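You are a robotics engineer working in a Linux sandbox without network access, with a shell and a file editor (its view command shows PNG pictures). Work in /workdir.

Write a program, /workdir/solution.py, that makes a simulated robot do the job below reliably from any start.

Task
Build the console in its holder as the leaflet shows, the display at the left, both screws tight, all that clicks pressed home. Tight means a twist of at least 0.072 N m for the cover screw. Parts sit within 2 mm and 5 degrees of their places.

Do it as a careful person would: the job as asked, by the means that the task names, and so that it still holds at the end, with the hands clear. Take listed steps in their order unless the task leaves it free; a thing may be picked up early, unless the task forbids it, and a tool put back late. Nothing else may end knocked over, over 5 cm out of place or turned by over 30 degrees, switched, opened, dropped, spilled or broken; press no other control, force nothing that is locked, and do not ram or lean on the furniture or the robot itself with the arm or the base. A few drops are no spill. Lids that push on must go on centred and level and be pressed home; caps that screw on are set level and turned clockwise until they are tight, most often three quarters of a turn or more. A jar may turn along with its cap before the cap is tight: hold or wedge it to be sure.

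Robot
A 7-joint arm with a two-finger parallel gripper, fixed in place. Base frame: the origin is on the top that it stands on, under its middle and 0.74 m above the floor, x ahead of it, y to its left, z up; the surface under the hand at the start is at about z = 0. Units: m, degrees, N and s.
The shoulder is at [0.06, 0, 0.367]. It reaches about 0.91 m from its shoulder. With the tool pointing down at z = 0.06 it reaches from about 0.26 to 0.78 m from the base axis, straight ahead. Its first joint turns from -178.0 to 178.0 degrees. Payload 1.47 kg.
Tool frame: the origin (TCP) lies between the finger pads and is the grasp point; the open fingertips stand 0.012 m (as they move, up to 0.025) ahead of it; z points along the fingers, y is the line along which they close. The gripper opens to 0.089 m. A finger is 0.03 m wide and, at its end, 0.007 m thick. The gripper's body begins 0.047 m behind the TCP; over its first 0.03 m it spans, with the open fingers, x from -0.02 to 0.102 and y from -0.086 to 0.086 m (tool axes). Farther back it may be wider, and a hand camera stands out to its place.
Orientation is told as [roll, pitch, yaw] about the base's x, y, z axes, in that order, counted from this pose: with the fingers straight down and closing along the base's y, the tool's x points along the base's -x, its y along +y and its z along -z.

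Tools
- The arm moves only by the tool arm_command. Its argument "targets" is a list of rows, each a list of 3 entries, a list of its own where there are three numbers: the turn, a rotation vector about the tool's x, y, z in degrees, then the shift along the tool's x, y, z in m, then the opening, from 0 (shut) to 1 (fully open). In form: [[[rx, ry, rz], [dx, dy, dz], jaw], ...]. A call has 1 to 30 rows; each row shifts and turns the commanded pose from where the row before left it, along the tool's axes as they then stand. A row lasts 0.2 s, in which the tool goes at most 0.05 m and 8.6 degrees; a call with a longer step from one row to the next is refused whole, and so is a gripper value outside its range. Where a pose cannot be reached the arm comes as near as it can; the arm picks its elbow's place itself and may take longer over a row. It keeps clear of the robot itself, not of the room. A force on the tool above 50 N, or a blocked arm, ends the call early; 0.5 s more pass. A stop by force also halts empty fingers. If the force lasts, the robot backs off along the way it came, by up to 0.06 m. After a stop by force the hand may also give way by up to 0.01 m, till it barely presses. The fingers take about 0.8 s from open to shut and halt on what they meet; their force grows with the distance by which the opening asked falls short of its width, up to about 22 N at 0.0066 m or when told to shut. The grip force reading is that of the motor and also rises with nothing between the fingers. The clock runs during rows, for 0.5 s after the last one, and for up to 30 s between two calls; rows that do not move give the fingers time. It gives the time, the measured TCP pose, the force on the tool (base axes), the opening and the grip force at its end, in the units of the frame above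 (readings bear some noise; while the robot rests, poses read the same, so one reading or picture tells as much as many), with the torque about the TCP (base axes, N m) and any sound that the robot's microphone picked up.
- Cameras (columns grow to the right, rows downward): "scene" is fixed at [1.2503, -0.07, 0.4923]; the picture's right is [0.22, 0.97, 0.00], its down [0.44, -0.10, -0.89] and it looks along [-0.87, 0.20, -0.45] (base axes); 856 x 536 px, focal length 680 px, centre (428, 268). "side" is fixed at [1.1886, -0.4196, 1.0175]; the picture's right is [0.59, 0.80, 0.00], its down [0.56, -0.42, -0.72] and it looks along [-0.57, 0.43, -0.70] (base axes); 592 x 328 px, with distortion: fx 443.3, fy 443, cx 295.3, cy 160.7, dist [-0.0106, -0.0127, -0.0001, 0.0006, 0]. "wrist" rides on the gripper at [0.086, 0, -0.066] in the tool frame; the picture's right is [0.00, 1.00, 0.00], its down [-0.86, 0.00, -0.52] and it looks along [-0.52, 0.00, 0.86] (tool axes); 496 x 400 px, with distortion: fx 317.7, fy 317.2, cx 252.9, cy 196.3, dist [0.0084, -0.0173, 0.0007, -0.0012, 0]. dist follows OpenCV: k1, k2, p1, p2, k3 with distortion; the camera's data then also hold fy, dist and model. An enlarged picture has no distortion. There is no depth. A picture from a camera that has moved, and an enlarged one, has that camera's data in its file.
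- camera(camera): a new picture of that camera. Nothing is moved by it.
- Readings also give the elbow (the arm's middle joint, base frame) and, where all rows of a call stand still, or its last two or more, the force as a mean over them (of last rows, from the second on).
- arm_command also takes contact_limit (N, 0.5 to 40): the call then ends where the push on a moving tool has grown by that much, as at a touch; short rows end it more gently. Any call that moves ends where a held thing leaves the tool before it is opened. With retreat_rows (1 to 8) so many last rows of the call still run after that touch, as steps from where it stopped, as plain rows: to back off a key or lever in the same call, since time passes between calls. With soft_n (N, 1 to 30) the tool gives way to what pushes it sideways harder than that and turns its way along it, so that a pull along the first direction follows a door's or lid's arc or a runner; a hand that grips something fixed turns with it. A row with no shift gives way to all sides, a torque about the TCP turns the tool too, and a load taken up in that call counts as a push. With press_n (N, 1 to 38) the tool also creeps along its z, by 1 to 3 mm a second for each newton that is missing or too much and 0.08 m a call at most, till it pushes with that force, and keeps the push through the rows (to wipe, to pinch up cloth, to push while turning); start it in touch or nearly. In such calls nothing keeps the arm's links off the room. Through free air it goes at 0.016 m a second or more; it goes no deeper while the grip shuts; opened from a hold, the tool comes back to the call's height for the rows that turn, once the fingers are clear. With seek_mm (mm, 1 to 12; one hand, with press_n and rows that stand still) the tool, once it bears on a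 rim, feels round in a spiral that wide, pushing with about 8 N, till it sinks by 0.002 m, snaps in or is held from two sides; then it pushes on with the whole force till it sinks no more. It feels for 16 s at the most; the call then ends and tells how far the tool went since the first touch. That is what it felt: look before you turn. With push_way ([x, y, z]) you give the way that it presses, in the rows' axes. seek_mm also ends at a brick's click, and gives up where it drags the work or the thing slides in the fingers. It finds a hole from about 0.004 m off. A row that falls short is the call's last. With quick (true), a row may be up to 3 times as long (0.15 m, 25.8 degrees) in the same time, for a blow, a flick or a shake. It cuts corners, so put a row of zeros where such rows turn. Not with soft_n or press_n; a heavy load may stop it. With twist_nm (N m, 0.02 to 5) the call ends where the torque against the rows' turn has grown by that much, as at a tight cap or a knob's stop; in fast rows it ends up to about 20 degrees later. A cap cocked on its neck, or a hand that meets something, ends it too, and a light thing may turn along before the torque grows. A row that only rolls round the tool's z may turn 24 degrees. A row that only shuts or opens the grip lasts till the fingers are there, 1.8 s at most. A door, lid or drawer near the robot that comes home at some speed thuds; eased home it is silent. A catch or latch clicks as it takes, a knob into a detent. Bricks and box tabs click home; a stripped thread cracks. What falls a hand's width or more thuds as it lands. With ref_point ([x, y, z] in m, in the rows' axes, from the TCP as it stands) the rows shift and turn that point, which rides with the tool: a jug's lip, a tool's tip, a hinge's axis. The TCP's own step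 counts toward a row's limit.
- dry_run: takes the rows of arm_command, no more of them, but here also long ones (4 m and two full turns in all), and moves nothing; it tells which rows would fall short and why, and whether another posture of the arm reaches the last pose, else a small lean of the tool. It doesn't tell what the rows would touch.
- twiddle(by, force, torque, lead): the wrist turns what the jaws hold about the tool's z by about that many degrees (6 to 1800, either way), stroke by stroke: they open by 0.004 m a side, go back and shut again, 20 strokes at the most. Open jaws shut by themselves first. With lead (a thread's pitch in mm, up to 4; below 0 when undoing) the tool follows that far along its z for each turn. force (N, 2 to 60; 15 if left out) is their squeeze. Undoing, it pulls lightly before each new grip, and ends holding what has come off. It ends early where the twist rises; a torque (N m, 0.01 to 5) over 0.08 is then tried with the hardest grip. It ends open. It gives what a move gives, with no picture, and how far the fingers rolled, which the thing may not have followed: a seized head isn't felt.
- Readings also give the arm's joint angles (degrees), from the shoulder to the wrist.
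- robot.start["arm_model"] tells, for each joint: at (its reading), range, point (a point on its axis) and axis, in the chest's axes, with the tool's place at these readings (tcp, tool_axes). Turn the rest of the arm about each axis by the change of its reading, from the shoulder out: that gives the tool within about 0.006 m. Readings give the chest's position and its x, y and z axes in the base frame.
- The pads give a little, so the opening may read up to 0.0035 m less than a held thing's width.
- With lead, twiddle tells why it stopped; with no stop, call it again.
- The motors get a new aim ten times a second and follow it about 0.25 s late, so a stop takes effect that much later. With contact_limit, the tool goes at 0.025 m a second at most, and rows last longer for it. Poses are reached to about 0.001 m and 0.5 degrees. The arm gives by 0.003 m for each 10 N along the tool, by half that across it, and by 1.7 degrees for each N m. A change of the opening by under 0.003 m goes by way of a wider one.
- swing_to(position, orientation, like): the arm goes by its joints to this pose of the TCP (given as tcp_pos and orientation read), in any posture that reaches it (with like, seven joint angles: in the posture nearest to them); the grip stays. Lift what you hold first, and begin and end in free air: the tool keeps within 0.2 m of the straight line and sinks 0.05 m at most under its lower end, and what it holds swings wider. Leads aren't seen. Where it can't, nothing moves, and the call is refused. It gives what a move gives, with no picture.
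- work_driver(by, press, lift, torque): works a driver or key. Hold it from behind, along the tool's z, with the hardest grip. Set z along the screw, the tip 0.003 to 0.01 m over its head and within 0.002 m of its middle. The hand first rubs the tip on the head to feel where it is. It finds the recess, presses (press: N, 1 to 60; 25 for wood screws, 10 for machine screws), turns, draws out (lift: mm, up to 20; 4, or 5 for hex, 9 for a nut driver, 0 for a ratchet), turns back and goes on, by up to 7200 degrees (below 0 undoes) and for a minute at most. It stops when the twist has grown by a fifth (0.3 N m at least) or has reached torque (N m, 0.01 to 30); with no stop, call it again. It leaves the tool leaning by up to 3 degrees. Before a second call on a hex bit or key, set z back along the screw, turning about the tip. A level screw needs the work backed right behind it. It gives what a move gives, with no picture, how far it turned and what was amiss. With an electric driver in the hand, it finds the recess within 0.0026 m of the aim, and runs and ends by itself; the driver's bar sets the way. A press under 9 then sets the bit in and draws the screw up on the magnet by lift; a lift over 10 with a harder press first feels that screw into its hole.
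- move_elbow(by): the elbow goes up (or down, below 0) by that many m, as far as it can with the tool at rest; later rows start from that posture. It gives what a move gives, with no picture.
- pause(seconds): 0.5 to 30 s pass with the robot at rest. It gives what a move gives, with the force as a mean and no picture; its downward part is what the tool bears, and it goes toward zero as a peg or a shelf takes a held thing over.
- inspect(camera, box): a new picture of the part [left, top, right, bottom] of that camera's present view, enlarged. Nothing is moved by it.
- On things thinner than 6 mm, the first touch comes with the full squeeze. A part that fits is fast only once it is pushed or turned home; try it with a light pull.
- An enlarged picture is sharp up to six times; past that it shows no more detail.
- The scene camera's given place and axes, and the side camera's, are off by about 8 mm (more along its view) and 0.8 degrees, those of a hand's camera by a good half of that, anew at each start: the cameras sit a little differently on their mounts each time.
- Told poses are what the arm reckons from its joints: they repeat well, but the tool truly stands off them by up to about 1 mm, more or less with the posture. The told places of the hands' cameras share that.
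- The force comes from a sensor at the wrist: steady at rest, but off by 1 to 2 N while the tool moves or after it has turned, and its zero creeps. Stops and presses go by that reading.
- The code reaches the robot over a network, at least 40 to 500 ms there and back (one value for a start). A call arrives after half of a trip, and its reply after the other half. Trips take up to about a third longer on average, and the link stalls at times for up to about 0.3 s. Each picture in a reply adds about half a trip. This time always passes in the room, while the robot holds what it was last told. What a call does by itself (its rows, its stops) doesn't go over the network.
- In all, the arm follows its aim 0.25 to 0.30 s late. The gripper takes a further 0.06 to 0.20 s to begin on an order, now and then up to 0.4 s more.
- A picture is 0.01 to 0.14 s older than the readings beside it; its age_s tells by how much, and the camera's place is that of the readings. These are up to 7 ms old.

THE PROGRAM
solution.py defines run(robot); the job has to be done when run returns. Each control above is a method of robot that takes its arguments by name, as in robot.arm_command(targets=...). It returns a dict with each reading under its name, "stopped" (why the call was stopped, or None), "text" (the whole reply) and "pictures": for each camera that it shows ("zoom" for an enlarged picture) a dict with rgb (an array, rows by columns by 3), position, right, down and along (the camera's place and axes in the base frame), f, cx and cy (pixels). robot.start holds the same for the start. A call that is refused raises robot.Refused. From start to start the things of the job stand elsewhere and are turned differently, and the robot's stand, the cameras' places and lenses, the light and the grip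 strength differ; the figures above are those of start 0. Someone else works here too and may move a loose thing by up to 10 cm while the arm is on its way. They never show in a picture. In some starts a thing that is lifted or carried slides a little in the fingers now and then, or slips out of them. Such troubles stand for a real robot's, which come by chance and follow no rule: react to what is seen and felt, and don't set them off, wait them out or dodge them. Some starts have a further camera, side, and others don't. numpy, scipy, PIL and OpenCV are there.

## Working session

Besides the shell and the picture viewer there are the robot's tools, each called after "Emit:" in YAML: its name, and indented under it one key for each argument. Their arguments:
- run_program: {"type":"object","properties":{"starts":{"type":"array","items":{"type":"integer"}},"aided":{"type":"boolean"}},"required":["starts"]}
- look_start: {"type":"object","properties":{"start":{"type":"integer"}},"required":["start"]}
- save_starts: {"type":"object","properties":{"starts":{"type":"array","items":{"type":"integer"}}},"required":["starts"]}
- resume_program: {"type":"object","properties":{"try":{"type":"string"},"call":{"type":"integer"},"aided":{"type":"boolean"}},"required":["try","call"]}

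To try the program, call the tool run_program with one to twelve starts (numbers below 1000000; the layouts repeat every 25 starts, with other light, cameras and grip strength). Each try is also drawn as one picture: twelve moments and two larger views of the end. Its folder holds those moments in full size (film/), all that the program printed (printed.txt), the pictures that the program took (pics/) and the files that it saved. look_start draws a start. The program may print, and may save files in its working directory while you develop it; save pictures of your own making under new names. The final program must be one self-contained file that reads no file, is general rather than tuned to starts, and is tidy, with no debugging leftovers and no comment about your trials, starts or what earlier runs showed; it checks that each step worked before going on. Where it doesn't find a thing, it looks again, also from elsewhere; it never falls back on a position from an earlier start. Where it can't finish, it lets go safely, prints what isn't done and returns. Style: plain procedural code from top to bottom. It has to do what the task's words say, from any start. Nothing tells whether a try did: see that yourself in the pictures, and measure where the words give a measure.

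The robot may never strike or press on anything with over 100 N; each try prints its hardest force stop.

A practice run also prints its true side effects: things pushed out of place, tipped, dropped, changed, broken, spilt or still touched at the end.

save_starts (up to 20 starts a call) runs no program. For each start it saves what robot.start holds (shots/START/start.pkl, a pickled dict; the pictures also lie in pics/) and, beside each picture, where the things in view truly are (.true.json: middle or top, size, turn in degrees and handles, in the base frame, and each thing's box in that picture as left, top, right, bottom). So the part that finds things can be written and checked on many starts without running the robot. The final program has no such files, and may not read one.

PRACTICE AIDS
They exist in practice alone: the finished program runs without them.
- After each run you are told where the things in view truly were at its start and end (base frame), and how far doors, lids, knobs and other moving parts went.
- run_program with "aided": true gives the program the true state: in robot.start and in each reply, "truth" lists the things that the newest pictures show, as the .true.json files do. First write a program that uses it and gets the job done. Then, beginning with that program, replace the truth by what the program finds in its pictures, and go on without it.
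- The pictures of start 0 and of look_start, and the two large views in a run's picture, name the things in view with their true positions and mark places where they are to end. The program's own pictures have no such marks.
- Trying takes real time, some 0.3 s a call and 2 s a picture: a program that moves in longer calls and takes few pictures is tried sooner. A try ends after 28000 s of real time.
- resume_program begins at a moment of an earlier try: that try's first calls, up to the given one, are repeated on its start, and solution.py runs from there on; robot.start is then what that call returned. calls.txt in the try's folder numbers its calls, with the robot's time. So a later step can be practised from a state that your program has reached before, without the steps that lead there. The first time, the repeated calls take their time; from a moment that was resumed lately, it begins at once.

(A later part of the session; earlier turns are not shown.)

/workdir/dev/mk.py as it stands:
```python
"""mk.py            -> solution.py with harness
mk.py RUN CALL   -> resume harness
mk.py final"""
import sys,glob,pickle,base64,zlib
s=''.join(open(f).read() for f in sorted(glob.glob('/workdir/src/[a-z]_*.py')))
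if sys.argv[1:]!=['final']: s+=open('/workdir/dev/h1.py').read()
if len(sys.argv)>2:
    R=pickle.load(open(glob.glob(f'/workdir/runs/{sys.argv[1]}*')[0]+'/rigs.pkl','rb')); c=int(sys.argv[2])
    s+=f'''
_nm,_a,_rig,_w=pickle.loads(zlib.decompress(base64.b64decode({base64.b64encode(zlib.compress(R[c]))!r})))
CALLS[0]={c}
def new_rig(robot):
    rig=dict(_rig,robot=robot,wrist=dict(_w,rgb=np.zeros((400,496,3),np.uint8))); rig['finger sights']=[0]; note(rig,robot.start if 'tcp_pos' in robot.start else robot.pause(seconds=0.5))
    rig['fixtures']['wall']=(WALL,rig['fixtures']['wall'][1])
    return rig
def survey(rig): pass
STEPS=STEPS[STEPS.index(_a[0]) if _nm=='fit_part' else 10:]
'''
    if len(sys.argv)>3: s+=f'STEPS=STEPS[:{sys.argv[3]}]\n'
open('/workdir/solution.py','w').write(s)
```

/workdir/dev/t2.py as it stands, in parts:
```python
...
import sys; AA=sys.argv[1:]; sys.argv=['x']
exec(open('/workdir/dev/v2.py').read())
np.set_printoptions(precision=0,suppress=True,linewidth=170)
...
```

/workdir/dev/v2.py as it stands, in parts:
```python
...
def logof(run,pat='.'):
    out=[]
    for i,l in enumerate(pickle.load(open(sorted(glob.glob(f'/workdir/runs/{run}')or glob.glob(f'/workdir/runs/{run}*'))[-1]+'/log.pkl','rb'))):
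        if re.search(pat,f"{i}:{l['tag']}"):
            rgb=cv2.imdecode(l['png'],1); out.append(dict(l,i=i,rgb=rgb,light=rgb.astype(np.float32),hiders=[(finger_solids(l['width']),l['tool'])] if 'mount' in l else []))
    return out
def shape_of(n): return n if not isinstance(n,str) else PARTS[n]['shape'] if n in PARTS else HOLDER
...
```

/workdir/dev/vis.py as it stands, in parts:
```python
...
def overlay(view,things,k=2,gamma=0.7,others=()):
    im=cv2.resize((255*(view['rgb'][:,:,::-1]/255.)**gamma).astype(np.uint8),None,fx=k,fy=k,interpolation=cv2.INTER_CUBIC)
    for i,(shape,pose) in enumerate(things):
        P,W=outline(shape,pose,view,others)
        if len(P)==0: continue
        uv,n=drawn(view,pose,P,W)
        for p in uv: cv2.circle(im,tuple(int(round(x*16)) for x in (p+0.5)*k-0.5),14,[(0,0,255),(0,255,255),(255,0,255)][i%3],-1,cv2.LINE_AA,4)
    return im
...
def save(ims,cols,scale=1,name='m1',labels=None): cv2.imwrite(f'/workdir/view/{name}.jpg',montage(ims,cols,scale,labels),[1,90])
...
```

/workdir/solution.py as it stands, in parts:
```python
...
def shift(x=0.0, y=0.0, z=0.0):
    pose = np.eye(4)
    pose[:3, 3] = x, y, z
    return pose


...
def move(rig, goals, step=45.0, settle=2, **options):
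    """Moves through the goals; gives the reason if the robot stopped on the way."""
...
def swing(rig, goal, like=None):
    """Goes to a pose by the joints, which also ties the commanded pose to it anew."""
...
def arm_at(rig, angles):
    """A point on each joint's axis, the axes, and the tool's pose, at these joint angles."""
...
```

View /workdir/runs/030_start4/film.png

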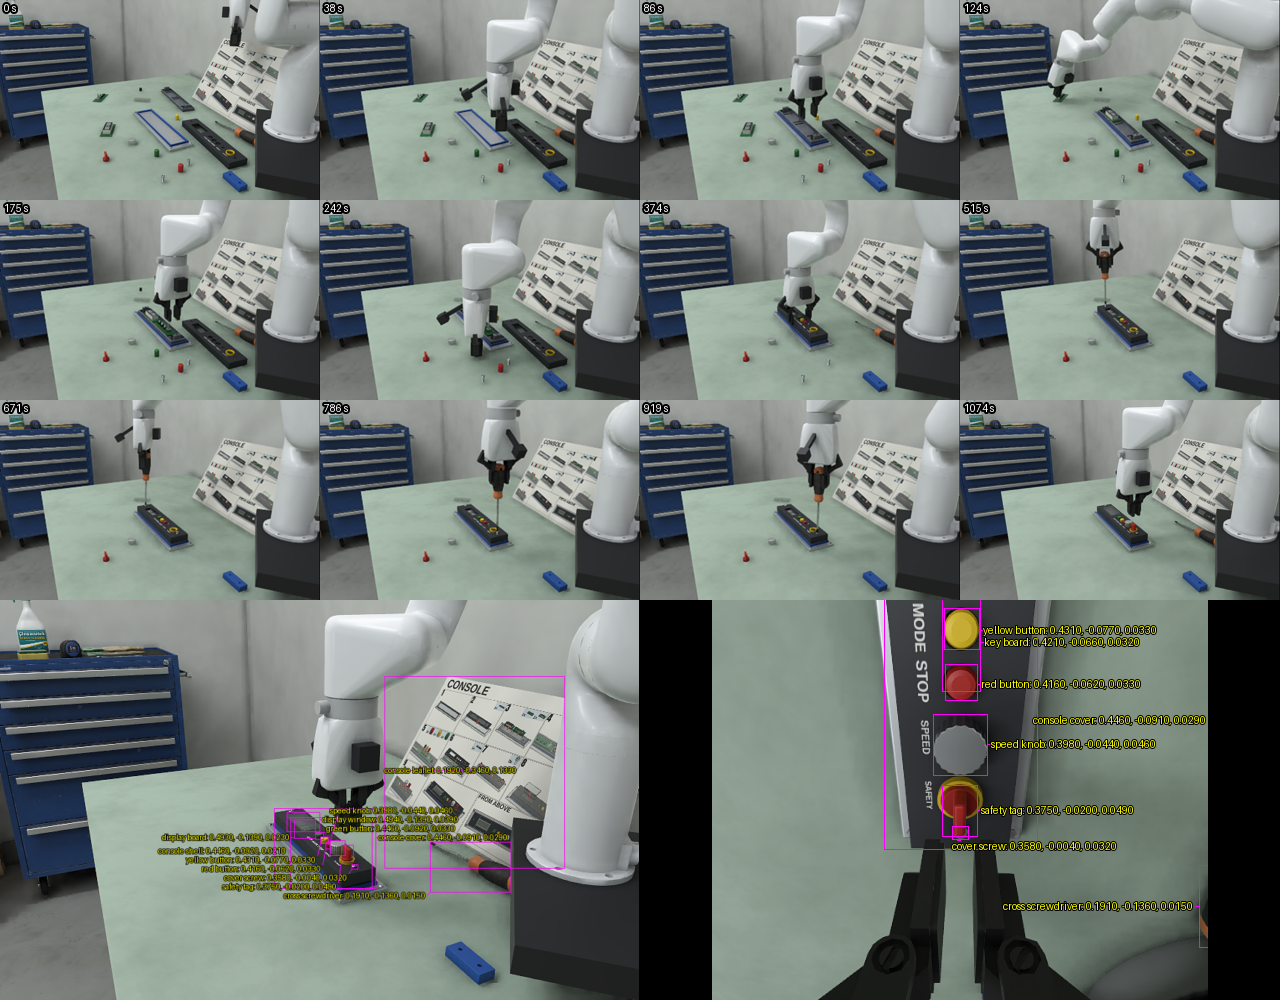

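```bash
cd /workdir; sed -n '/fit_part  key board/,/fit_part  beeper/p' runs/030_start5/trace.txt | cut -c1-170 | head -50; sed -n '/fit_part  knob/,$p' runs/030_start5/trace.txt | cut -c1-150 | head -24;  sed -n '/fit_part  right screw/,$p' runs/030_start23/trace.txt | cut -c1-170 | head -36; python dev/mk.py; cat >> solution.py <<'E'
def run(robot):
    rig=new_rig(robot); move(rig,[shift(z=70)@rig['aim']]); np.set_printoptions(precision=0)
    def go(q):
        q=np.array(q,float)
        try: swing(rig,arm_at(rig,q)[2],q); print(q,np.round(rig['reply']['joint angles']-q),rig['tool'][:3,3]); return 1
        except robot.Refused as e: print(q,'no',str(e)[:30]); return 0
    for A,B in (([-43,34,2,80,30,103,-148],[5,23,-17,118,-167,-78,-6]),([-23,15,0,102,0,62,-135],[-30,10,-2,150,-88,-59,2])):
        go(A); print('direct'); go(B); go(A); print('steps')
        for q in np.linspace(A,B,5)[1:]: go(q)
        for q in np.linspace(B,A,4)[1:]: go(q)
E
```

```text
 105  153.8 fit_part  key board
 105  153.8   fetch  key board 
 105  153.8     relocate  key board 
 105  153.8       plan_move  key board  -> ((<765.6 -132.2 -0.0 y175.7 t0.0> <32.0 0.0 42.5 y180.0 t0.0> 6) <519.7 97.7 0.0 y-161.7 t0.0>)
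 105  153.8       take  key board <765.6 -132.2 -0.0 y175.7 t0.0> <32.0 0.0 42.5 y180.0 t0.0> 6
 106  156.3         approach  key board <765.6 -132.2 -0.0 y175.7 t0.0> <32.0 0.0 42.5 y180.0 t0.0>
 106  156.3           travel  <673.9 -125.3 112.5 y-4.3 t0.0> -> True
 109  159.8           refine key board [22] 0.82 [-0.11, 0.13, -0.0, -0.0, 0.0, -0.59]
 109  159.8           refine key board [22] 0.56 [0.21, -0.25, -0.0, 0.0, -0.0, -0.65]
 111  162.2           refine key board [22, 23] 0.91 [0.39, 0.07, -2.35, 0.0, 0.0, -0.08]
 111  162.2         approach -> <766.5 -133.0 -2.4 y175.7 t0.0>
 114  167.7         refine key board [24] 0.88 [-0.07, -0.37, -0.0, 0.02, 0.04, -0.33]
 114  167.7       take -> True F[ 0.  -0.1  0.4] w6.0
 114  167.7       set_down  <519.7 97.7 0.0 y-161.7 t0.0>
 114  167.7         travel  <489.6 87.7 62.6 y18.5 t0.2>
 116  171.1           !STOP swing_to the held thing left the tool; the commanded pose is now the measured one
 116  171.1         travel -> False
 116  171.1         !travel failed -114 [-10.8, 59.2, -0.5, 62.1, 0.6, 58.9, -6.9] <733.8 -131.8 113.3 y-4.5 t0.2>
 116  171.1       set_down -> False
 116  171.1     relocate -> False
 116  171.1     travel  <689.7 -123.2 298.6 y-11.1 t31.8> -> True
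 129  176.7     panorama 25
 129  176.7     spotted key board <757.9 -133.2 -0.0 y175.7 t0.0>
 129  176.7     unknown: []
 129  176.7     relocate  key board 
 129  176.7       plan_move  key board  -> ((<757.9 -133.2 -0.0 y175.7 t0.0> <32.0 0.0 42.5 y180.0 t0.0> 6) <519.7 97.7 0.0 y-161.5 t0.0>)
 129  176.7       take  key board <757.9 -133.2 -0.0 y175.7 t0.0> <32.0 0.0 42.5 y180.0 t0.0> 6
 130  187.4         approach  key board <757.9 -133.2 -0.0 y175.7 t0.0> <32.0 0.0 42.5 y180.0 t0.0>
 130  187.4           travel  <666.1 -126.3 112.5 y-4.3 t0.0> -> True
 133  190.4           refine key board [26] 0.73 [-0.29, -0.08, -0.0, 0.0, 0.0, 0.3]
 133  190.4           refine key board [26] 0.58 [-0.19, -0.07, -0.0, -0.0, -0.0, -0.69]
 135  192.9           refine key board [26, 27] 0.88 [0.29, -0.16, -2.2, 0.0, 0.0, 0.02]
 135  192.9         approach -> <757.3 -132.3 -2.2 y176.0 t0.0>
 138  198.1         refine key board [28] 0.91 [0.25, -0.01, -0.0, -0.01, -0.0, -0.22]
 138  198.1       take -> True F[-0.2  0.   0.2] w6.0
 138  198.1       set_down  <519.7 97.7 0.0 y-161.5 t0.0>
 138  198.1         travel  <489.7 87.7 61.8 y18.7 t0.0> -> True
 142  204.5         check_grip  
 142  204.5           refine key board [29] 0.91 [0.1, 0.04, -0.45, -0.02, -0.18, -0.05]
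 142  204.5         check_grip -> None [ 31.6   0.1  44.3  -0.4 179.8   0. ]
 142  204.5         lower  <489.6 87.7 44.2 y18.8 t0.2> -> None F[ 0.1 -0.3  0.5] w6.0
 151  217.7         release  <519.7 97.7 0.0 y-161.5 t0.0> -> None F[ 0.2 -0.2 -0.2] w14.8
 153  221.1       set_down -> True
 153  221.1     relocate -> True
 153  221.1     take  key board <519.7 97.7 0.0 y-161.5 t0.0> <-4.5 0.0 28.7 y180.0 t0.0> 12
 155  224.4       approach  key board <519.7 97.7 0.0 y-161.5 t0.0> <-4.5 0.0 28.7 y180.0 t0.0>
 155  224.4         travel  <467.1 80.1 98.7 y18.5 t0.0> -> True
 158  226.9         refine key board [30] 0.58 [0.14, 0.25, -0.0, 0.0, 0.0, -0.03]
 158  226.9         refine key board [30] 0.56 [-0.02, -0.24, -0.0, -0.0, -0.0, -0.43]
 160  229.3         refine key board [30, 31] 0.89 [0.43, -0.01, -2.25, -0.0, -0.0, -0.06]
 719 1252.3 fit_part  knob
 719 1252.3   fetch  knob 
 719 1252.3     take  knob <397.7 -4.6 -0.0 y-180.0 t0.0> <-0.0 0.0 31.7 y180.0 t0.0> 23.5
 720 1254.0       approach  knob <397.7 -4.6 -0.0 y-180.0 t0.0> <-0.0 0.0 31.7 y180.0 t0.0>
 720 1254.0         travel  <337.7 -4.6 101.7 y0.0 t0.0> -> True
 723 1257.4         refine knob [117] 0.58 [0.13, -0.16, 0.0, -0.0, 0.0, -0.0]
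 725 1259.7         refine knob [117, 118] 0.47 [0.15, -0.16, -1.48, 0.0, -0.0, 0.0]
 725 1259.7       approach -> None
 725 1259.7     take -> False F[ 0.7 -0.2 -0.4] w32.8
 725 1259.7     travel  <440.1 -5.2 309.6 y-0.8 t19.0> -> True
 739 1266.8     panorama 119
 739 1266.8     spotted knob <397.0 -3.7 -0.0 y0.0 t0.0>
 739 1266.8     unknown: []
 739 1266.8     take  knob <397.0 -3.7 -0.0 y-180.0 t0.0> <-0.0 0.0 31.7 y180.0 t0.0> 23.5
 740 1276.0       approach  knob <397.0 -3.7 -0.0 y-180.0 t0.0> <-0.0 0.0 31.7 y180.0 t0.0>
 740 1276.0         travel  <337.0 -3.7 101.7 y0.0 t0.0> -> True
 743 1279.0         refine knob [120] 0.57 [0.41, -0.06, 0.0, 0.0, 0.0, -0.0]
 745 1281.4         refine knob [120, 121] 0.52 [0.16, 0.02, -1.52, -0.0, 0.0, -0.0]
 745 1281.4       approach -> None
 745 1281.4     take -> False F[ 0.6 -0.4 -0.3] w32.1
 745 1281.4     travel  <440.0 -4.2 309.7 y-0.6 t18.9> -> True
 759 1288.4     panorama 122
 759 1288.4     unknown: ['knob']
 759 1288.4     travel  <525.0 -166.4 477.8 y-19.7 t33.0> -> True
 361  418.9 fit_part  right screw
 361  418.9   fetch  right screw 
 361  418.9     relocate  right screw 
 361  418.9       plan_move  right screw  -> ((<152.0 -184.9 8.0 y-0.0 t0.0> <-0.8 -1.3 41.0 y-120.0 t15.0> 9) <60.0 -470.0 0.0 y-26.5 t0.0>)
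 361  418.9       take  right screw <152.0 -184.9 8.0 y-0.0 t0.0> <-0.8 -1.3 41.0 y-120.0 t15.0> 9
 362  420.6         approach  right screw <152.0 -184.9 8.0 y-0.0 t0.0> <-0.8 -1.3 41.0 y-120.0 t15.0>
 362  420.6           travel  <118.0 -243.7 103.6 y-120.0 t15.0> -> True
 365  423.9           refine right screw [71] 0.83 [0.36, 0.09, -0.0, 0.0, 0.0, 0.0]
 367  425.5           refine right screw [71, 72] 0.83 [0.08, 0.16, -0.2, -0.0, 0.0, 0.0]
 367  425.5         approach -> <152.0 -185.1 7.8 y-0.0 t0.0>
 370  429.9         refine right screw [73] 0.59 [-0.17, -0.27, -0.0, -0.02, -0.01, -0.0]
 370  429.9       take -> True F[ 0.1 -0.   0.2] w8.8
 370  429.9       set_down  <60.0 -470.0 0.0 y-26.5 t0.0>
 370  429.9         travel  <59.3 -471.2 59.5 y-146.5 t14.9> -> True
 374  434.6         check_grip  
 374  434.6           refine right screw [74] 0.72 [0.19, -0.19, -0.01, 0.0, 0.48, -0.14]
 374  434.6           refine right screw [74] 0.88 [-0.99, -1.61, 1.7, 3.06, -1.35, -0.1]
 374  434.6         check_grip -> None [   7.6    0.3   42.4   83.8 -144.   -10.1]
 374  434.6         lower  <57.0 -471.8 42.9 y-146.0 t14.8> -> None F[-0.1  0.1  1.1] w8.8
 382  443.7         release  <60.0 -470.0 0.0 y-26.5 t0.0> -> None F[ 0.  -0.2 -0.2] w17.2
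 384  446.5       set_down -> True
 384  446.5     relocate -> True
 384  446.5     take  right screw <60.0 -470.0 0.0 y93.5 t0.0> <9.0 0.0 38.6 y180.0 t0.0> 9
 386  448.6       approach  right screw <60.0 -470.0 0.0 y93.5 t0.0> <9.0 0.0 38.6 y180.0 t0.0>
 386  448.6         travel  <55.8 -401.1 108.6 y-86.5 t0.0> -> True
 389  451.3         refine right screw [75] 0.49 [0.24, 0.01, -0.0, -0.0, 0.0, 0.0]
 391  452.9         refine right screw [75, 76] 0.55 [0.23, 0.18, 0.25, 0.0, 0.0, -0.0]
 391  452.9       approach -> None
 391  452.9     take -> False F[ 0.3 -0.8 -0.2] w17.2
 391  452.9     travel  <60.0 -478.1 304.8 y-90.0 t23.9> -> True
 405  458.2     panorama 77
 405  458.2     spotted right screw <55.8 -458.5 0.0 y0.0 t0.0>
 405  458.2     unknown: []
 405  458.2     take  right screw <55.8 -458.5 0.0 y90.0 t0.0> <9.0 0.0 38.6 y180.0 t0.0> 9
 406  463.0       approach  right screw <55.8 -458.5 0.0 y90.0 t0.0> <9.0 0.0 38.6 y180.0 t0.0>
 406  463.0         travel  <55.8 -389.5 108.6 y-90.0 t0.0> -> True
```

Emit:
run_program:
  starts: [0]
  aided: true

```text
start 0: the program ran to its end; ended at 53 s after 21 calls; force stops 0; side effects: none; picture: runs/031_start0/film.png
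truly, at the start (base frame, m): console shell middle [0.235, 0.291, 0.013], turned -93.0 degrees; display board middle [0.158, 0.011, 0.008], turned 71.0 degrees; key board middle [0.357, -0.049, 0.017], turned 45.0 degrees; console cover middle [0.538, 0.21, 0.013], turned -4.0 degrees; green button middle [0.707, 0.077, 0.011], turned -99.0 degrees; yellow button middle [0.581, -0.098, 0.011], turned 97.0 degrees; red button middle [0.587, 0.298, 0.011], turned 78.0 degrees; cover screw middle [0.798, 0.135, 0.017], turned 0.0 degrees; cover screw middle [0.72, 0.155, 0.009], turned -165.0 degrees; beeper middle [0.442, 0.045, 0.008], turned -129.0 degrees; display window middle [0.066, 0.275, 0.005], turned -83.0 degrees; speed knob middle [0.763, 0.082, 0.008], turned 44.0 degrees; safety tag middle [0.583, 0.006, 0.012], turned 49.0 degrees
truly, at the end (base frame, m): console shell middle [0.235, 0.291, 0.013], turned -93.0 degrees; display board middle [0.158, 0.011, 0.008], turned 71.0 degrees; key board middle [0.357, -0.049, 0.017], turned 45.0 degrees; console cover middle [0.538, 0.21, 0.013], turned -4.0 degrees; green button middle [0.707, 0.077, 0.011], turned -99.0 degrees; yellow button middle [0.581, -0.098, 0.011], turned 97.0 degrees; red button middle [0.587, 0.298, 0.011], turned 78.0 degrees; cover screw middle [0.798, 0.135, 0.017], turned 0.0 degrees; cover screw middle [0.72, 0.155, 0.009], turned -165.0 degrees; beeper middle [0.442, 0.045, 0.008], turned -129.0 degrees; display window middle [0.066, 0.275, 0.005], turned -83.0 degrees; speed knob middle [0.763, 0.082, 0.008], turned 44.0 degrees; safety tag middle [0.583, 0.006, 0.012], turned 49.0 degrees
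[ -43.   34.    2.   80.   30.  103. -148.] [-0.  0.  0.  0.  0.  0.  0.] [ 504. -218.  303.]
direct
[   5.   23.  -17.  118. -167.  -78.   -6.] [ 1.  0. -1.  0.  0.  0. -0.] [295.   2. 257.]
[ -43.   34.    2.   80.   30.  103. -148.] [-1. -0.  2.  0. -1. -1.  1.] [ 505. -218.  303.]
steps
[ -31.   31.   -3.   90.  -19.   58. -112.] [-0.  0.  0. -0.  0.  0.  0.] [ 544. -388.  247.]
[-19.  28.  -8.  99. -68.  12. -77.] [ 0.  0. -0.  0.  0. -0. -0.] [ 711. -295.  304.]
[  -7.   26.  -12.  108. -118.  -33.  -42.] [ 1. -0. -1.  0.  1. -0. -1.] [614.  -9. 232.]
[   5.   23.  -17.  118. -167.  -78.   -6.] [ 0. -0. -0.  0.  0.  0. -0.] [295.   2. 257.]
[ -11.   27.  -11.  105. -101.  -18.  -53.] [-2. -0.  2.  0.  1.  1. -1.] [692. -91. 263.]
[ -27.   30.   -4.   93.  -36.   43. -101.] [-1. -0.  1. -0. -1.  1.  1.] [ 600. -401.  273.]
[ -43.   34.    2.   80.   30.  103. -148.] [ 0. -0. -0.  0.  0.  0.  0.] [ 505. -218.  303.]
[ -23.   15.    0.  102.    0.   62. -135.] [ 0.  0. -0. -0.  0.  0. -0.] [ 564. -214.  304.]
direct
[-30.  10.  -2. 150. -88. -59.   2.] [-3. -0.  3.  0. -0.  1.  0.] [465.  42. 295.]
[ -23.   15.    0.  102.    0.   62. -135.] [-1.  0.  1. -0. -0.  0.  0.] [ 564. -214.  305.]
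steps
[ -25.   14.   -0.  114.  -22.   32. -101.] [ 1.  0. -1. -0.  1.  0. -1.] [ 592. -278.  290.]
[-26.  12.  -1. 126. -44.   2. -66.] [ 0.  0. -0.  0.  1. -0. -0.] [ 616. -235.  284.]
[-28.  11.  -2. 138. -66. -29. -32.] [-0. -0.  0.  0.  2. -0. -2.] [ 584. -105.  273.]
[-30.  10.  -2. 150. -88. -59.   2.] [-4. -0.  4.  0.  0.  1. -0.] [465.  42. 295.]
[-28.  12.  -1. 134. -59. -19. -44.] [ 1.  0. -2. -1. -3. -0.  3.] [ 604. -155.  275.]
[-25.  13.  -1. 118. -29.  22. -89.] [ 0.  0. -0.  0.  0. -0. -0.] [ 603. -276.  288.]
[ -23.   15.    0.  102.    0.   62. -135.] [-0. -0.  0.  0. -0. -0.  0.] [ 563. -213.  305.]
```

```bash
cd /workdir; grep -h "refine knob" runs/030_start*/trace.txt | cut -c1-100; cat > dev/v3.py <<'E'
"""v3.py COLS SCALE FIT RUN:i,j RUN:k"""
import sys; AA=sys.argv[1:]; sys.argv=['x']
exec(open('/workdir/dev/v2.py').read())
V=[dict(v,run=a.split(':')[0]) for a in AA[3:] for v in logof(a.split(':')[0],'^('+a.split(':')[1].replace(',','|')+'):')]; sc=float(AA[1])
ims=[overlay(v,[(shape_of(n),T) for n,T in v['fits']] if AA[2]=='1' else [],max(1,int(sc)),.7) for v in V]
ims=[cv2.resize(i,ims[0].shape[1::-1],interpolation=cv2.INTER_AREA) for i in ims]
save(ims,int(AA[0]),min(sc,1),labels=[f"{v['run']} {v['i']}:{v['tag']}" for v in V])
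E
python dev/v3.py 4 1 1 030_start5:117,118,120,121 030_start23:72,73,74,75
```

```text
 723 1025.3         refine knob [120] 0.64 [-0.27, -0.01, 0.0, -0.0, 0.0, -0.0]
 725 1027.0         refine knob [120, 121] 0.64 [-0.01, -0.03, -0.27, -0.0, 0.0, -0.0]
 728 1031.5       refine knob [122] 0.74 [-0.1, 0.34, -0.0, 0.01, 0.06, -0.0]
 732 1035.6         refine knob [123] 0.72 [-0.08, -0.01, 0.1, 0.1, 0.25, -0.0]
 732 1035.6         refine knob [123] 0.72 [0.9, 0.07, -0.88, 0.19, 0.11, -0.0]
 723 1257.4         refine knob [117] 0.58 [0.13, -0.16, 0.0, -0.0, 0.0, -0.0]
 725 1259.7         refine knob [117, 118] 0.47 [0.15, -0.16, -1.48, 0.0, -0.0, 0.0]
 743 1279.0         refine knob [120] 0.57 [0.41, -0.06, 0.0, 0.0, 0.0, -0.0]
 745 1281.4         refine knob [120, 121] 0.52 [0.16, 0.02, -1.52, -0.0, 0.0, -0.0]
 775 1312.0         refine knob [124] 0.57 [0.13, -0.09, 0.0, -0.0, 0.0, -0.0]
 777 1314.4         refine knob [124, 125] 0.50 [0.2, -0.09, -1.6, 0.0, -0.0, 0.0]
 867 1400.3         refine knob [133] 0.53 [0.2, 0.1, 0.0, -0.0, 0.0, -0.0]
 869 1402.6         refine knob [133, 134] 0.51 [0.04, -0.21, -0.77, 0.0, 0.0, -0.0]
 670  990.4         refine knob [113] 0.67 [-0.14, -0.13, 0.0, -0.0, -0.0, -0.0]
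 672  992.1         refine knob [113, 114] 0.53 [0.0, 0.16, -1.15, -0.0, -0.0, -0.0]
 690 1005.1         refine knob [116] 0.66 [-0.16, 0.05, 0.0, 0.0, -0.0, -0.0]
 692 1006.8         refine knob [116, 117] 0.59 [-0.03, -0.05, -0.93, 0.0, 0.0, -0.0]
 695 1011.4       refine knob [118] 0.83 [0.48, 0.17, 0.0, -0.01, -0.01, -0.0]
 699 1015.5         refine knob [119] 0.68 [0.02, -0.03, 0.03, -0.11, -0.02, -0.0]
 699 1015.5         refine knob [119] 0.71 [0.08, -0.02, 0.09, -0.07, 0.01, 0.0]
```

View /workdir/view/m1.jpg

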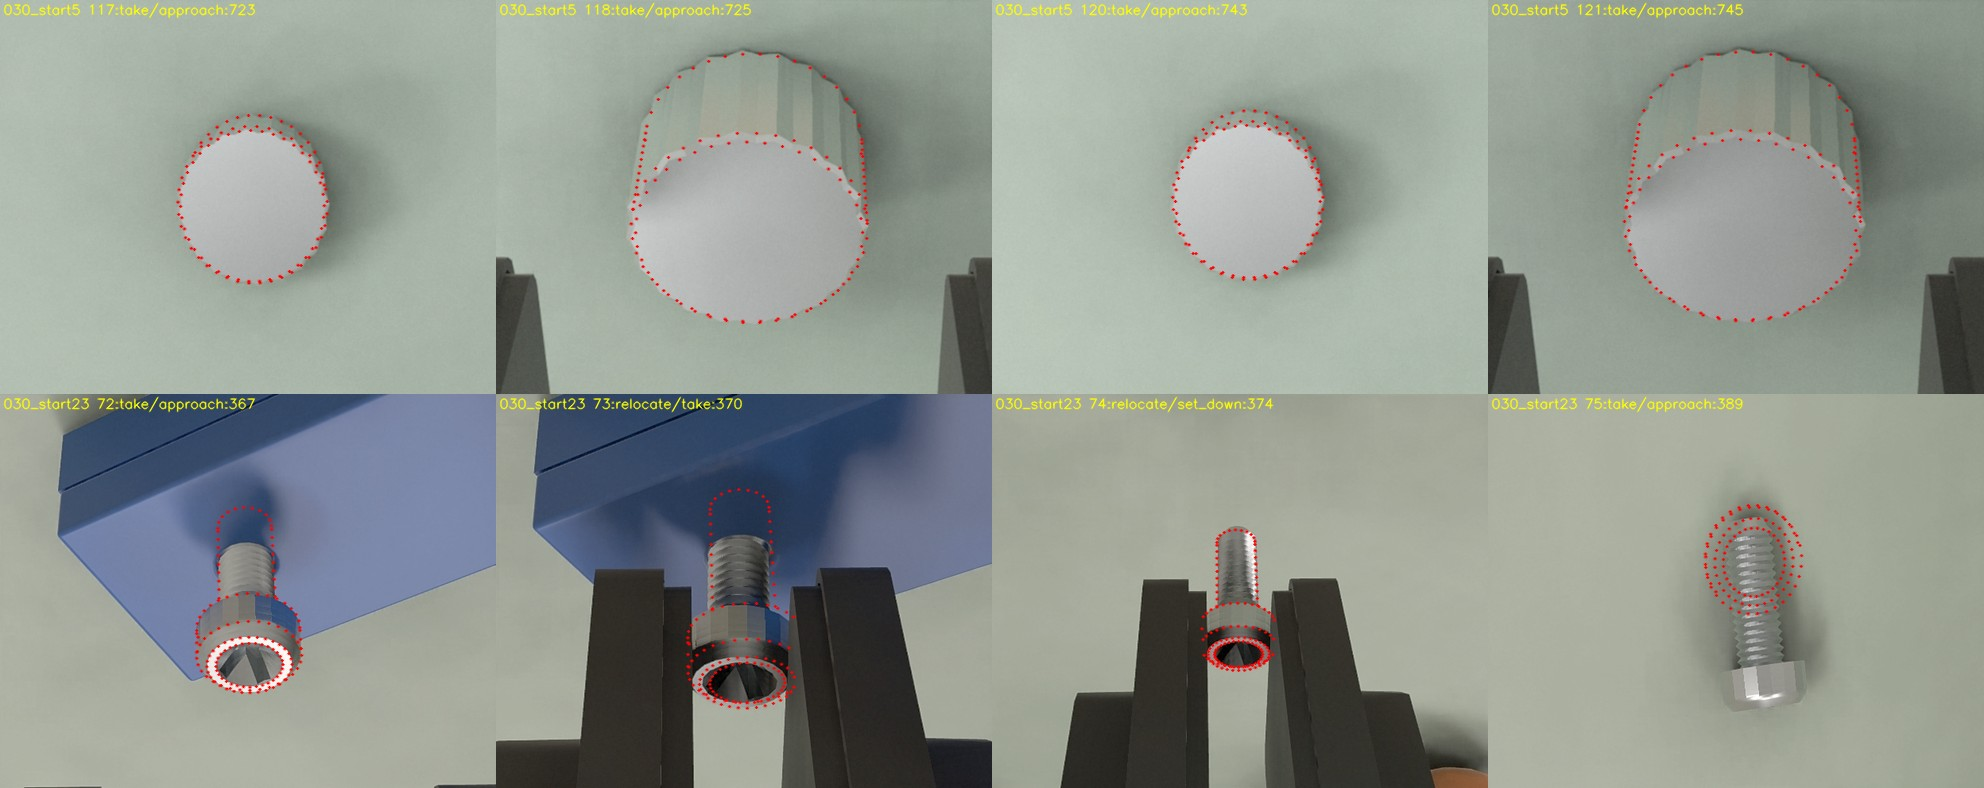

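```bash
cd /workdir; sed -n '/line_up_driver/,/fit_part  window/p' runs/030_start5/trace.txt | grep -v "18.0 ->" | cut -c1-120 | grep -v "stroke  " | head -75; for s in 4 6 9; do grep -E "measure_driver|stands_proud|refine (left|right) screw .(8|9|1..)|stroke -> 0.1" runs/030_start$s/trace.txt | cut -c12-100 | tr -s ' ' | tr '\n' ';'; echo; done;  sed -n '/fit_part  window/,$p' runs/030_start4/trace.txt | grep -E "push|heard|offer ->|refine" | cut -c1-130
```

```text
 378  566.4   line_up_driver 
 378  566.4     tip_driver  -42 4 <180.5 -343.6 26.2 y-13.3 t58.0>
 378  566.4       tipping_site  -42 (24.5 4) <180.5 -343.6 26.2 y-13.3 t58.0> -> <157.7 -459.7 0.0 y-168.0 t42.0>
 378  566.4       travel  <106.9 -470.5 189.8 y-168.0 t42.0> -> True
 383  579.2       measure_driver  3 -> True [ 71.7  -1.8 158.4]
 388  589.4     tip_driver -> True
 388  589.4     measure_driver  2.25 -> True [ 20.3  -0.7 174.9]
 391  593.3     measure_driver  2.25 -> True [ -6.4  -0.3 177.5]
 393  593.3   line_up_driver -> True
 393  593.3   tighten  left screw
 393  593.3     travel  <603.7 -149.5 233.1 y119.6 t0.0> -> True
 400  607.8     measure_driver  1.5 -> True [ -5.9  -0.3 175.7]
 403  607.8     refine cover [84] 0.76 [-0.2, 0.76, 0.0, -0.0, -0.0, 0.09]
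 406  614.7       drive  left screw 135.0 90.0
 407  617.6         !STOP arm_command stopped in row 10: the torque grew by the amount asked; the commanded pose is now 
 407  617.6       drive -> -0.02 F[-0.7  0.8 -1.4] w31.6 z216.7
 407  617.6       drive  left screw 61.0 180.0
 408  619.8         !STOP arm_command stopped in row 5: the torque grew by the amount asked; the commanded pose is now t
 408  619.8       drive -> 0.01 F[0.2 0.  0.4] w31.6 z216.7
 408  619.8       drive  left screw 41.4 176.4
 409  622.9         !STOP arm_command stopped in row 7: the torque grew by the amount asked; the commanded pose is now t
 409  622.9       drive -> -0.01 F[ 0.2 -0.2  0.3] w31.6 z216.6
 409  622.9       drive  left screw -11.7 123.3 -> 0 F[-0.6 -2.1 12.2] w31.6 z216.4
 412  632.9     stroke -> 0
 415  637.4       drive  left screw 135.0 90.0
 416  639.5         !STOP arm_command stopped in row 6: the torque grew by the amount asked; the commanded pose is now t
 416  639.5       drive -> 0 F[-0.8  0.9 -1.7] w31.6 z217.9
 416  639.5       drive  left screw 107.3 90.0 -> 0.01 F[0.6 0.8 2.1] w31.6 z216.1
 417  643.2       drive  left screw 17.3 152.3 -> 0 F[-0.1 -2.5 10.6] w31.6 z215.8
 420  653.2     stroke -> -0.01
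 423  657.9       drive  left screw 135.0 90.0
 424  661.1         !STOP arm_command stopped in row 10: the torque grew by the amount asked; the commanded pose is now 
 424  661.1       drive -> 0.01 F[-0.7  1.1 -1.7] w31.6 z218.5
 424  661.1       drive  left screw 69.0 180.0 -> 0 F[ 0.  -1.4 10.2] w31.6 z218.4
 425  666.0       drive  left screw -111.0 24.0 -> -0.01 F[ 0.9 -1.4  9.5] w31.6 z218.4
 428  673.9     stroke -> -0.01
 431  678.7       drive  left screw 135.0 90.0 -> 0.01 F[-0.7  0.8  4.8] w31.6 z217.9
 432  682.9       drive  left screw 45.0 180.0 -> 0 F[ 2.6 -1.6  8.9] w31.6 z217.5
 435  693.4     stroke -> 0
 436  694.6     measure_driver  1.5 -> True [ -2.1  -0.8 173.4]
 439  694.6     refine cover [87] 0.72 [-0.61, 0.17, 0.0, -0.0, -0.0, 0.05]
 442  702.2       drive  left screw 135.0 90.0
 443  705.7         !STOP arm_command stopped in row 9: the torque grew by the amount asked; the commanded pose is now t
 443  705.7       drive -> 0 F[-0.8  1.  -1. ] w31.6 z211.4
 443  705.7       drive  left screw 63.6 180.0 -> 0.01 F[-0.2 -1.2 10.1] w31.6 z211.0
 444  710.6       drive  left screw -116.4 18.6 -> -0.01 F[ 0.3 -2.1  9.4] w31.6 z211.0
 447  718.4     stroke -> -0.01
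 450  723.3       drive  left screw 135.0 90.0
 451  726.8         !STOP arm_command stopped in row 9: the torque grew by the amount asked; the commanded pose is now t
 451  726.8       drive -> -0.01 F[-0.9  1.4 -1.7] w31.6 z210.9
 451  726.8       drive  left screw 63.3 180.0 -> 0 F[-0.6 -1.3 10.4] w31.6 z210.3
 452  731.7       drive  left screw -116.7 18.3 -> 0.01 F[-0.1 -2.  11.3] w31.6 z210.2
 455  739.5     stroke -> 0
 475  782.3     stroke -> -0.01
 495  825.1     stroke -> 0
 496  826.2     measure_driver  1.5 -> True [ -0.9  -0.6 173.6]
 499  826.2     refine cover [90] 0.80 [0.3, 0.01, -0.0, -0.0, 0.0, -0.03]
 513  857.3     stroke -> 0.12
 513  857.3     stands_proud  left screw
 514  857.3       refine cover [91] 0.70 [-0.37, -0.04, 0.0, -0.0, -0.0, 0.04]
 514  857.3       refine left screw [91] 0.41 [0.01, 0.01, 0.12, -0.0, 0.0, -0.0]
 514  857.3     stands_proud -> False
 514  857.3   tighten -> True
 514  857.3   tighten  right screw
 514  857.3     travel  <356.6 -151.0 229.2 y108.0 t0.0> -> True
 518  863.9     measure_driver  1.5 -> True [ -1.1  -0.6 173.7]
 521  863.9     refine cover [94] 0.42 [0.59, 0.08, -0.0, 0.0, -0.0, -0.03]
 524  870.9       drive  right screw 135.0 90.0 -> 0.01 F[-1.2  1.5  4.2] w31.6 z213.6
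 525  874.6       drive  right screw 45.0 180.0 -> 0 F[ 0.9 -1.6 10.3] w31.6 z213.3
 528  885.2     stroke -> -0.01
 531  890.4       drive  right screw 135.0 90.0 -> 0.01 F[-1.4  1.   2. ] w31.6 z213.0
 532  893.8       drive  right screw 45.0 180.0 -> -0.01 F[ 1.1 -1.7 10.2] w31.6 z212.7
 535  904.3     stroke -> 0
 538  909.6       drive  right screw 135.0 90.0 -> 0.01 F[-1.7  1.4  5.8] w31.6 z212.3
 539  912.9       drive  right screw 45.0 180.0 -> 0 F[ 0.3 -1.  10.5] w31.6 z211.9
 measure_driver 3 -> True [ 71.2 0. 157.1]; measure_driver 2.25 -> True [ 17.8 -0.6 173.8]; measure_driver 2.25 -> True [ -5.3 -0.3 174.5]; measure_driver 1.5 -> True [ -5.2 -0.4 174.4]; measure_driver 1.5 -> True [ -1.3 -0.4 174.6]; measure_driver 1.5 -> True [ -1.1 -0.3 174.8]; stroke -> 0.12; stands_proud left screw; refine left screw [98] 0.84 [0.02, 0.06, -0.03, -0.0, 0.0, 0.0]; stands_proud -> False; measure_driver 1.5 -> True [ -1.1 -0.4 174.7]; measure_driver 1.5 -> True [ -0.3 -0.4 173.8]; measure_driver 1.5 -> True [ -0.2 -0.3 173.4]; stroke -> 0.12; stands_proud right screw; refine right screw [108] 0.86 [-0.0, 0.12, 0.15, -0.0, -0.0, 0.0]; stands_proud -> False; measure_driver 3 -> True [ -0.5 -0.4 174.1];
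 measure_driver 3 -> True [ 71.1 -0.6 157.2]; measure_driver 2.25 -> True [ 19.5 1.7 174.7]; measure_driver 2.25 -> True [ -2.8 1. 177.1]; measure_driver 1.5 -> True [ -5.9 0.7 175.7]; measure_driver 1.5 -> True [ -2.8 -0.2 172.8]; measure_driver 1.5 -> True [ -0.7 -0.3 174.3]; stroke -> 0.14; stands_proud left screw; refine left screw [87] 0.83 [0.01, 0.03, 0.14, -0.0, 0.0, 0.0]; stands_proud -> True; stroke -> 0.16; stands_proud left screw; refine left screw [88] 0.83 [0.0, 0.01, 0.27, -0.0, -0.0, -0.0]; stands_proud -> False; measure_driver 1.5 -> True [ -0.3 -0.4 174.7]; measure_driver 1.5 -> True [ -0.3 -0.5 175. ]; measure_driver 1.5 -> True [ -0.6 -0.4 174.7]; stroke -> 0.14; stands_proud right screw; refine right screw [98] 0.84 [0.01, 0.02, 0.09, -0.0, 0.0, 0.0]; stands_proud -> False; measure_driver 3 -> True [ -0.6 -0.4 174.6];
 measure_driver 3 -> True [ 71.7 0.8 157.9]; measure_driver 2.25 -> True [ 19.3 -2.1 178.8]; measure_driver 2.25 -> True [ -3.7 -1.4 179.1]; measure_driver 1.5 -> True [ -5.2 -1.4 173.4]; measure_driver 1.5 -> True [ -0.6 -0.7 171.2]; measure_driver 1.5 -> True [ -1. -0.7 172.3]; stroke -> 0.13; stands_proud left screw; refine left screw [96] 0.43 [-0.0, 0.0, -0.08, 0.0, -0.0, -0.0]; stands_proud -> False; measure_driver 1.5 -> True [ -1. -0.7 172.5]; measure_driver 1.5 -> True [ -0.9 -0.7 172.5]; stroke -> 0.12; stands_proud right screw; refine right screw [103] 0.86 [0.09, 0.21, 0.12, -0.0, 0.0, 0.0]; stands_proud -> False; measure_driver 3 -> True [ -1.3 -0.9 170.1];
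 701  998.0         refine window [116] 1.00 [-0.06, -0.0, 0.0, -0.0, -0.0, -0.1]
 703 1000.4         refine window [116, 117] 0.87 [-0.06, -0.04, -0.06, 0.0, -0.0, 0.01]
 706 1005.0       refine window [118] 0.61 [0.04, 0.03, 0.0, 0.02, 0.02, -0.19]
 710 1009.7         refine window [119] 0.73 [-0.09, 0.45, -0.5, 0.0, 0.62, -0.16]
 710 1009.7         refine window [119] 0.82 [0.49, 0.07, -0.18, -0.06, -0.47, 0.02]
 710 1009.7       refine cover [119] 0.94 [0.27, -0.24, -0.0, 0.0, 0.0, 0.03]
 711 1011.0       push  <494.9 -139.1 57.7 y-44.7 t0.5> 12
 712 1013.3         heard: snap
 717 1018.9       push -> (63.6 True) F[ 0.1 -0.9 -0.6] w34.0
 717 1018.9     offer -> (0.881 True)
 723 1025.3         refine knob [120] 0.64 [-0.27, -0.01, 0.0, -0.0, 0.0, -0.0]
 725 1027.0         refine knob [120, 121] 0.64 [-0.01, -0.03, -0.27, -0.0, 0.0, -0.0]
 728 1031.5       refine knob [122] 0.74 [-0.1, 0.34, -0.0, 0.01, 0.06, -0.0]
 732 1035.6         refine knob [123] 0.72 [-0.08, -0.01, 0.1, 0.1, 0.25, -0.0]
 732 1035.6         refine knob [123] 0.72 [0.9, 0.07, -0.88, 0.19, 0.11, -0.0]
 732 1035.6       refine cover [123] 0.90 [0.13, -0.1, 0.0, 0.0, 0.0, -0.02]
 733 1036.9       push  <398.7 -43.3 63.4 y-44.9 t0.3> 12
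 734 1039.0         heard: snap
 738 1043.5       push -> (69.2 True) F[ 0.3 -0.1  0.3] w23.6
 738 1043.5     offer -> (0.83 True)
 744 1051.6         refine safety tag [124] 0.71 [0.03, 0.2, -0.0, -0.0, -0.0, -0.61]
 746 1053.4         refine safety tag [124, 125] 0.81 [0.21, -0.14, -1.48, -0.0, 0.0, 0.64]
 749 1057.9       refine safety tag [126] 0.94 [0.22, 0.01, 0.0, 0.02, -0.01, 0.16]
 753 1062.8         refine safety tag [127] 0.92 [-0.02, 0.08, 0.01, 0.12, 0.03, -0.05]
 753 1062.8       refine cover [127] 0.90 [0.07, -0.16, 0.0, -0.0, 0.0, -0.04]
 754 1064.1       push  <375.2 -20.0 67.1 y-44.8 t0.3> 12
 755 1066.5         heard: snap
 759 1070.9       push -> (71.4 True) F[ 0.3 -0.7  0.3] w6.0
 759 1070.9     offer -> (-0.653 True)
```

```bash
cd /workdir; ls runs/030_start5/film | head -30; python dev/v3.py 4 1 1 030_start5:82,83,84,85,86,87,91,94; for s in 4 6 9; do grep -E "drive .*z2|drive ->" runs/030_start$s/trace.txt | grep -v " 18.0 ->" | sed 's/.*F\[\(.*\)\].*z\(.*\)/\2/' | tr '\n' ' '; echo; done
```

```text
00_0s.png
01_46s.png
02_104s.png
03_145s.png
04_226s.png
05_352s.png
06_539s.png
07_706s.png
08_870s.png
09_1019s.png
10_1254s.png
11_1527s.png
215.9 215.2 215.2 214.6 214.6 214.1 213.8 213.5 213.4 213.0 212.8 212.3 215.8 215.1 215.4 214.9 214.6 214.1 214.0 213.9 213.9 213.9 213.5 213.4 213.0 212.8 212.3 212.1 212.1 211.9 211.8 211.8 211.9 211.9 211.8 211.8 211.0 
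215.0 214.7 214.3 214.2 213.7 213.4 213.1 212.7 212.7 212.1 212.0 211.8 211.3 210.1 210.1 210.1 214.8 214.4 214.1 213.7 213.6 213.0 212.9 212.4 212.3 212.2 211.7 211.5 210.2 210.2 210.2 
215.6 215.3 212.3 211.8 211.7 211.3 211.0 210.6 210.4 210.0 209.8 209.3 208.2 212.8 212.2 212.1 211.6 211.6 211.2 210.9 210.9 210.9 210.5 210.3 209.7 209.7 209.7 209.2 205.7 205.6 
```

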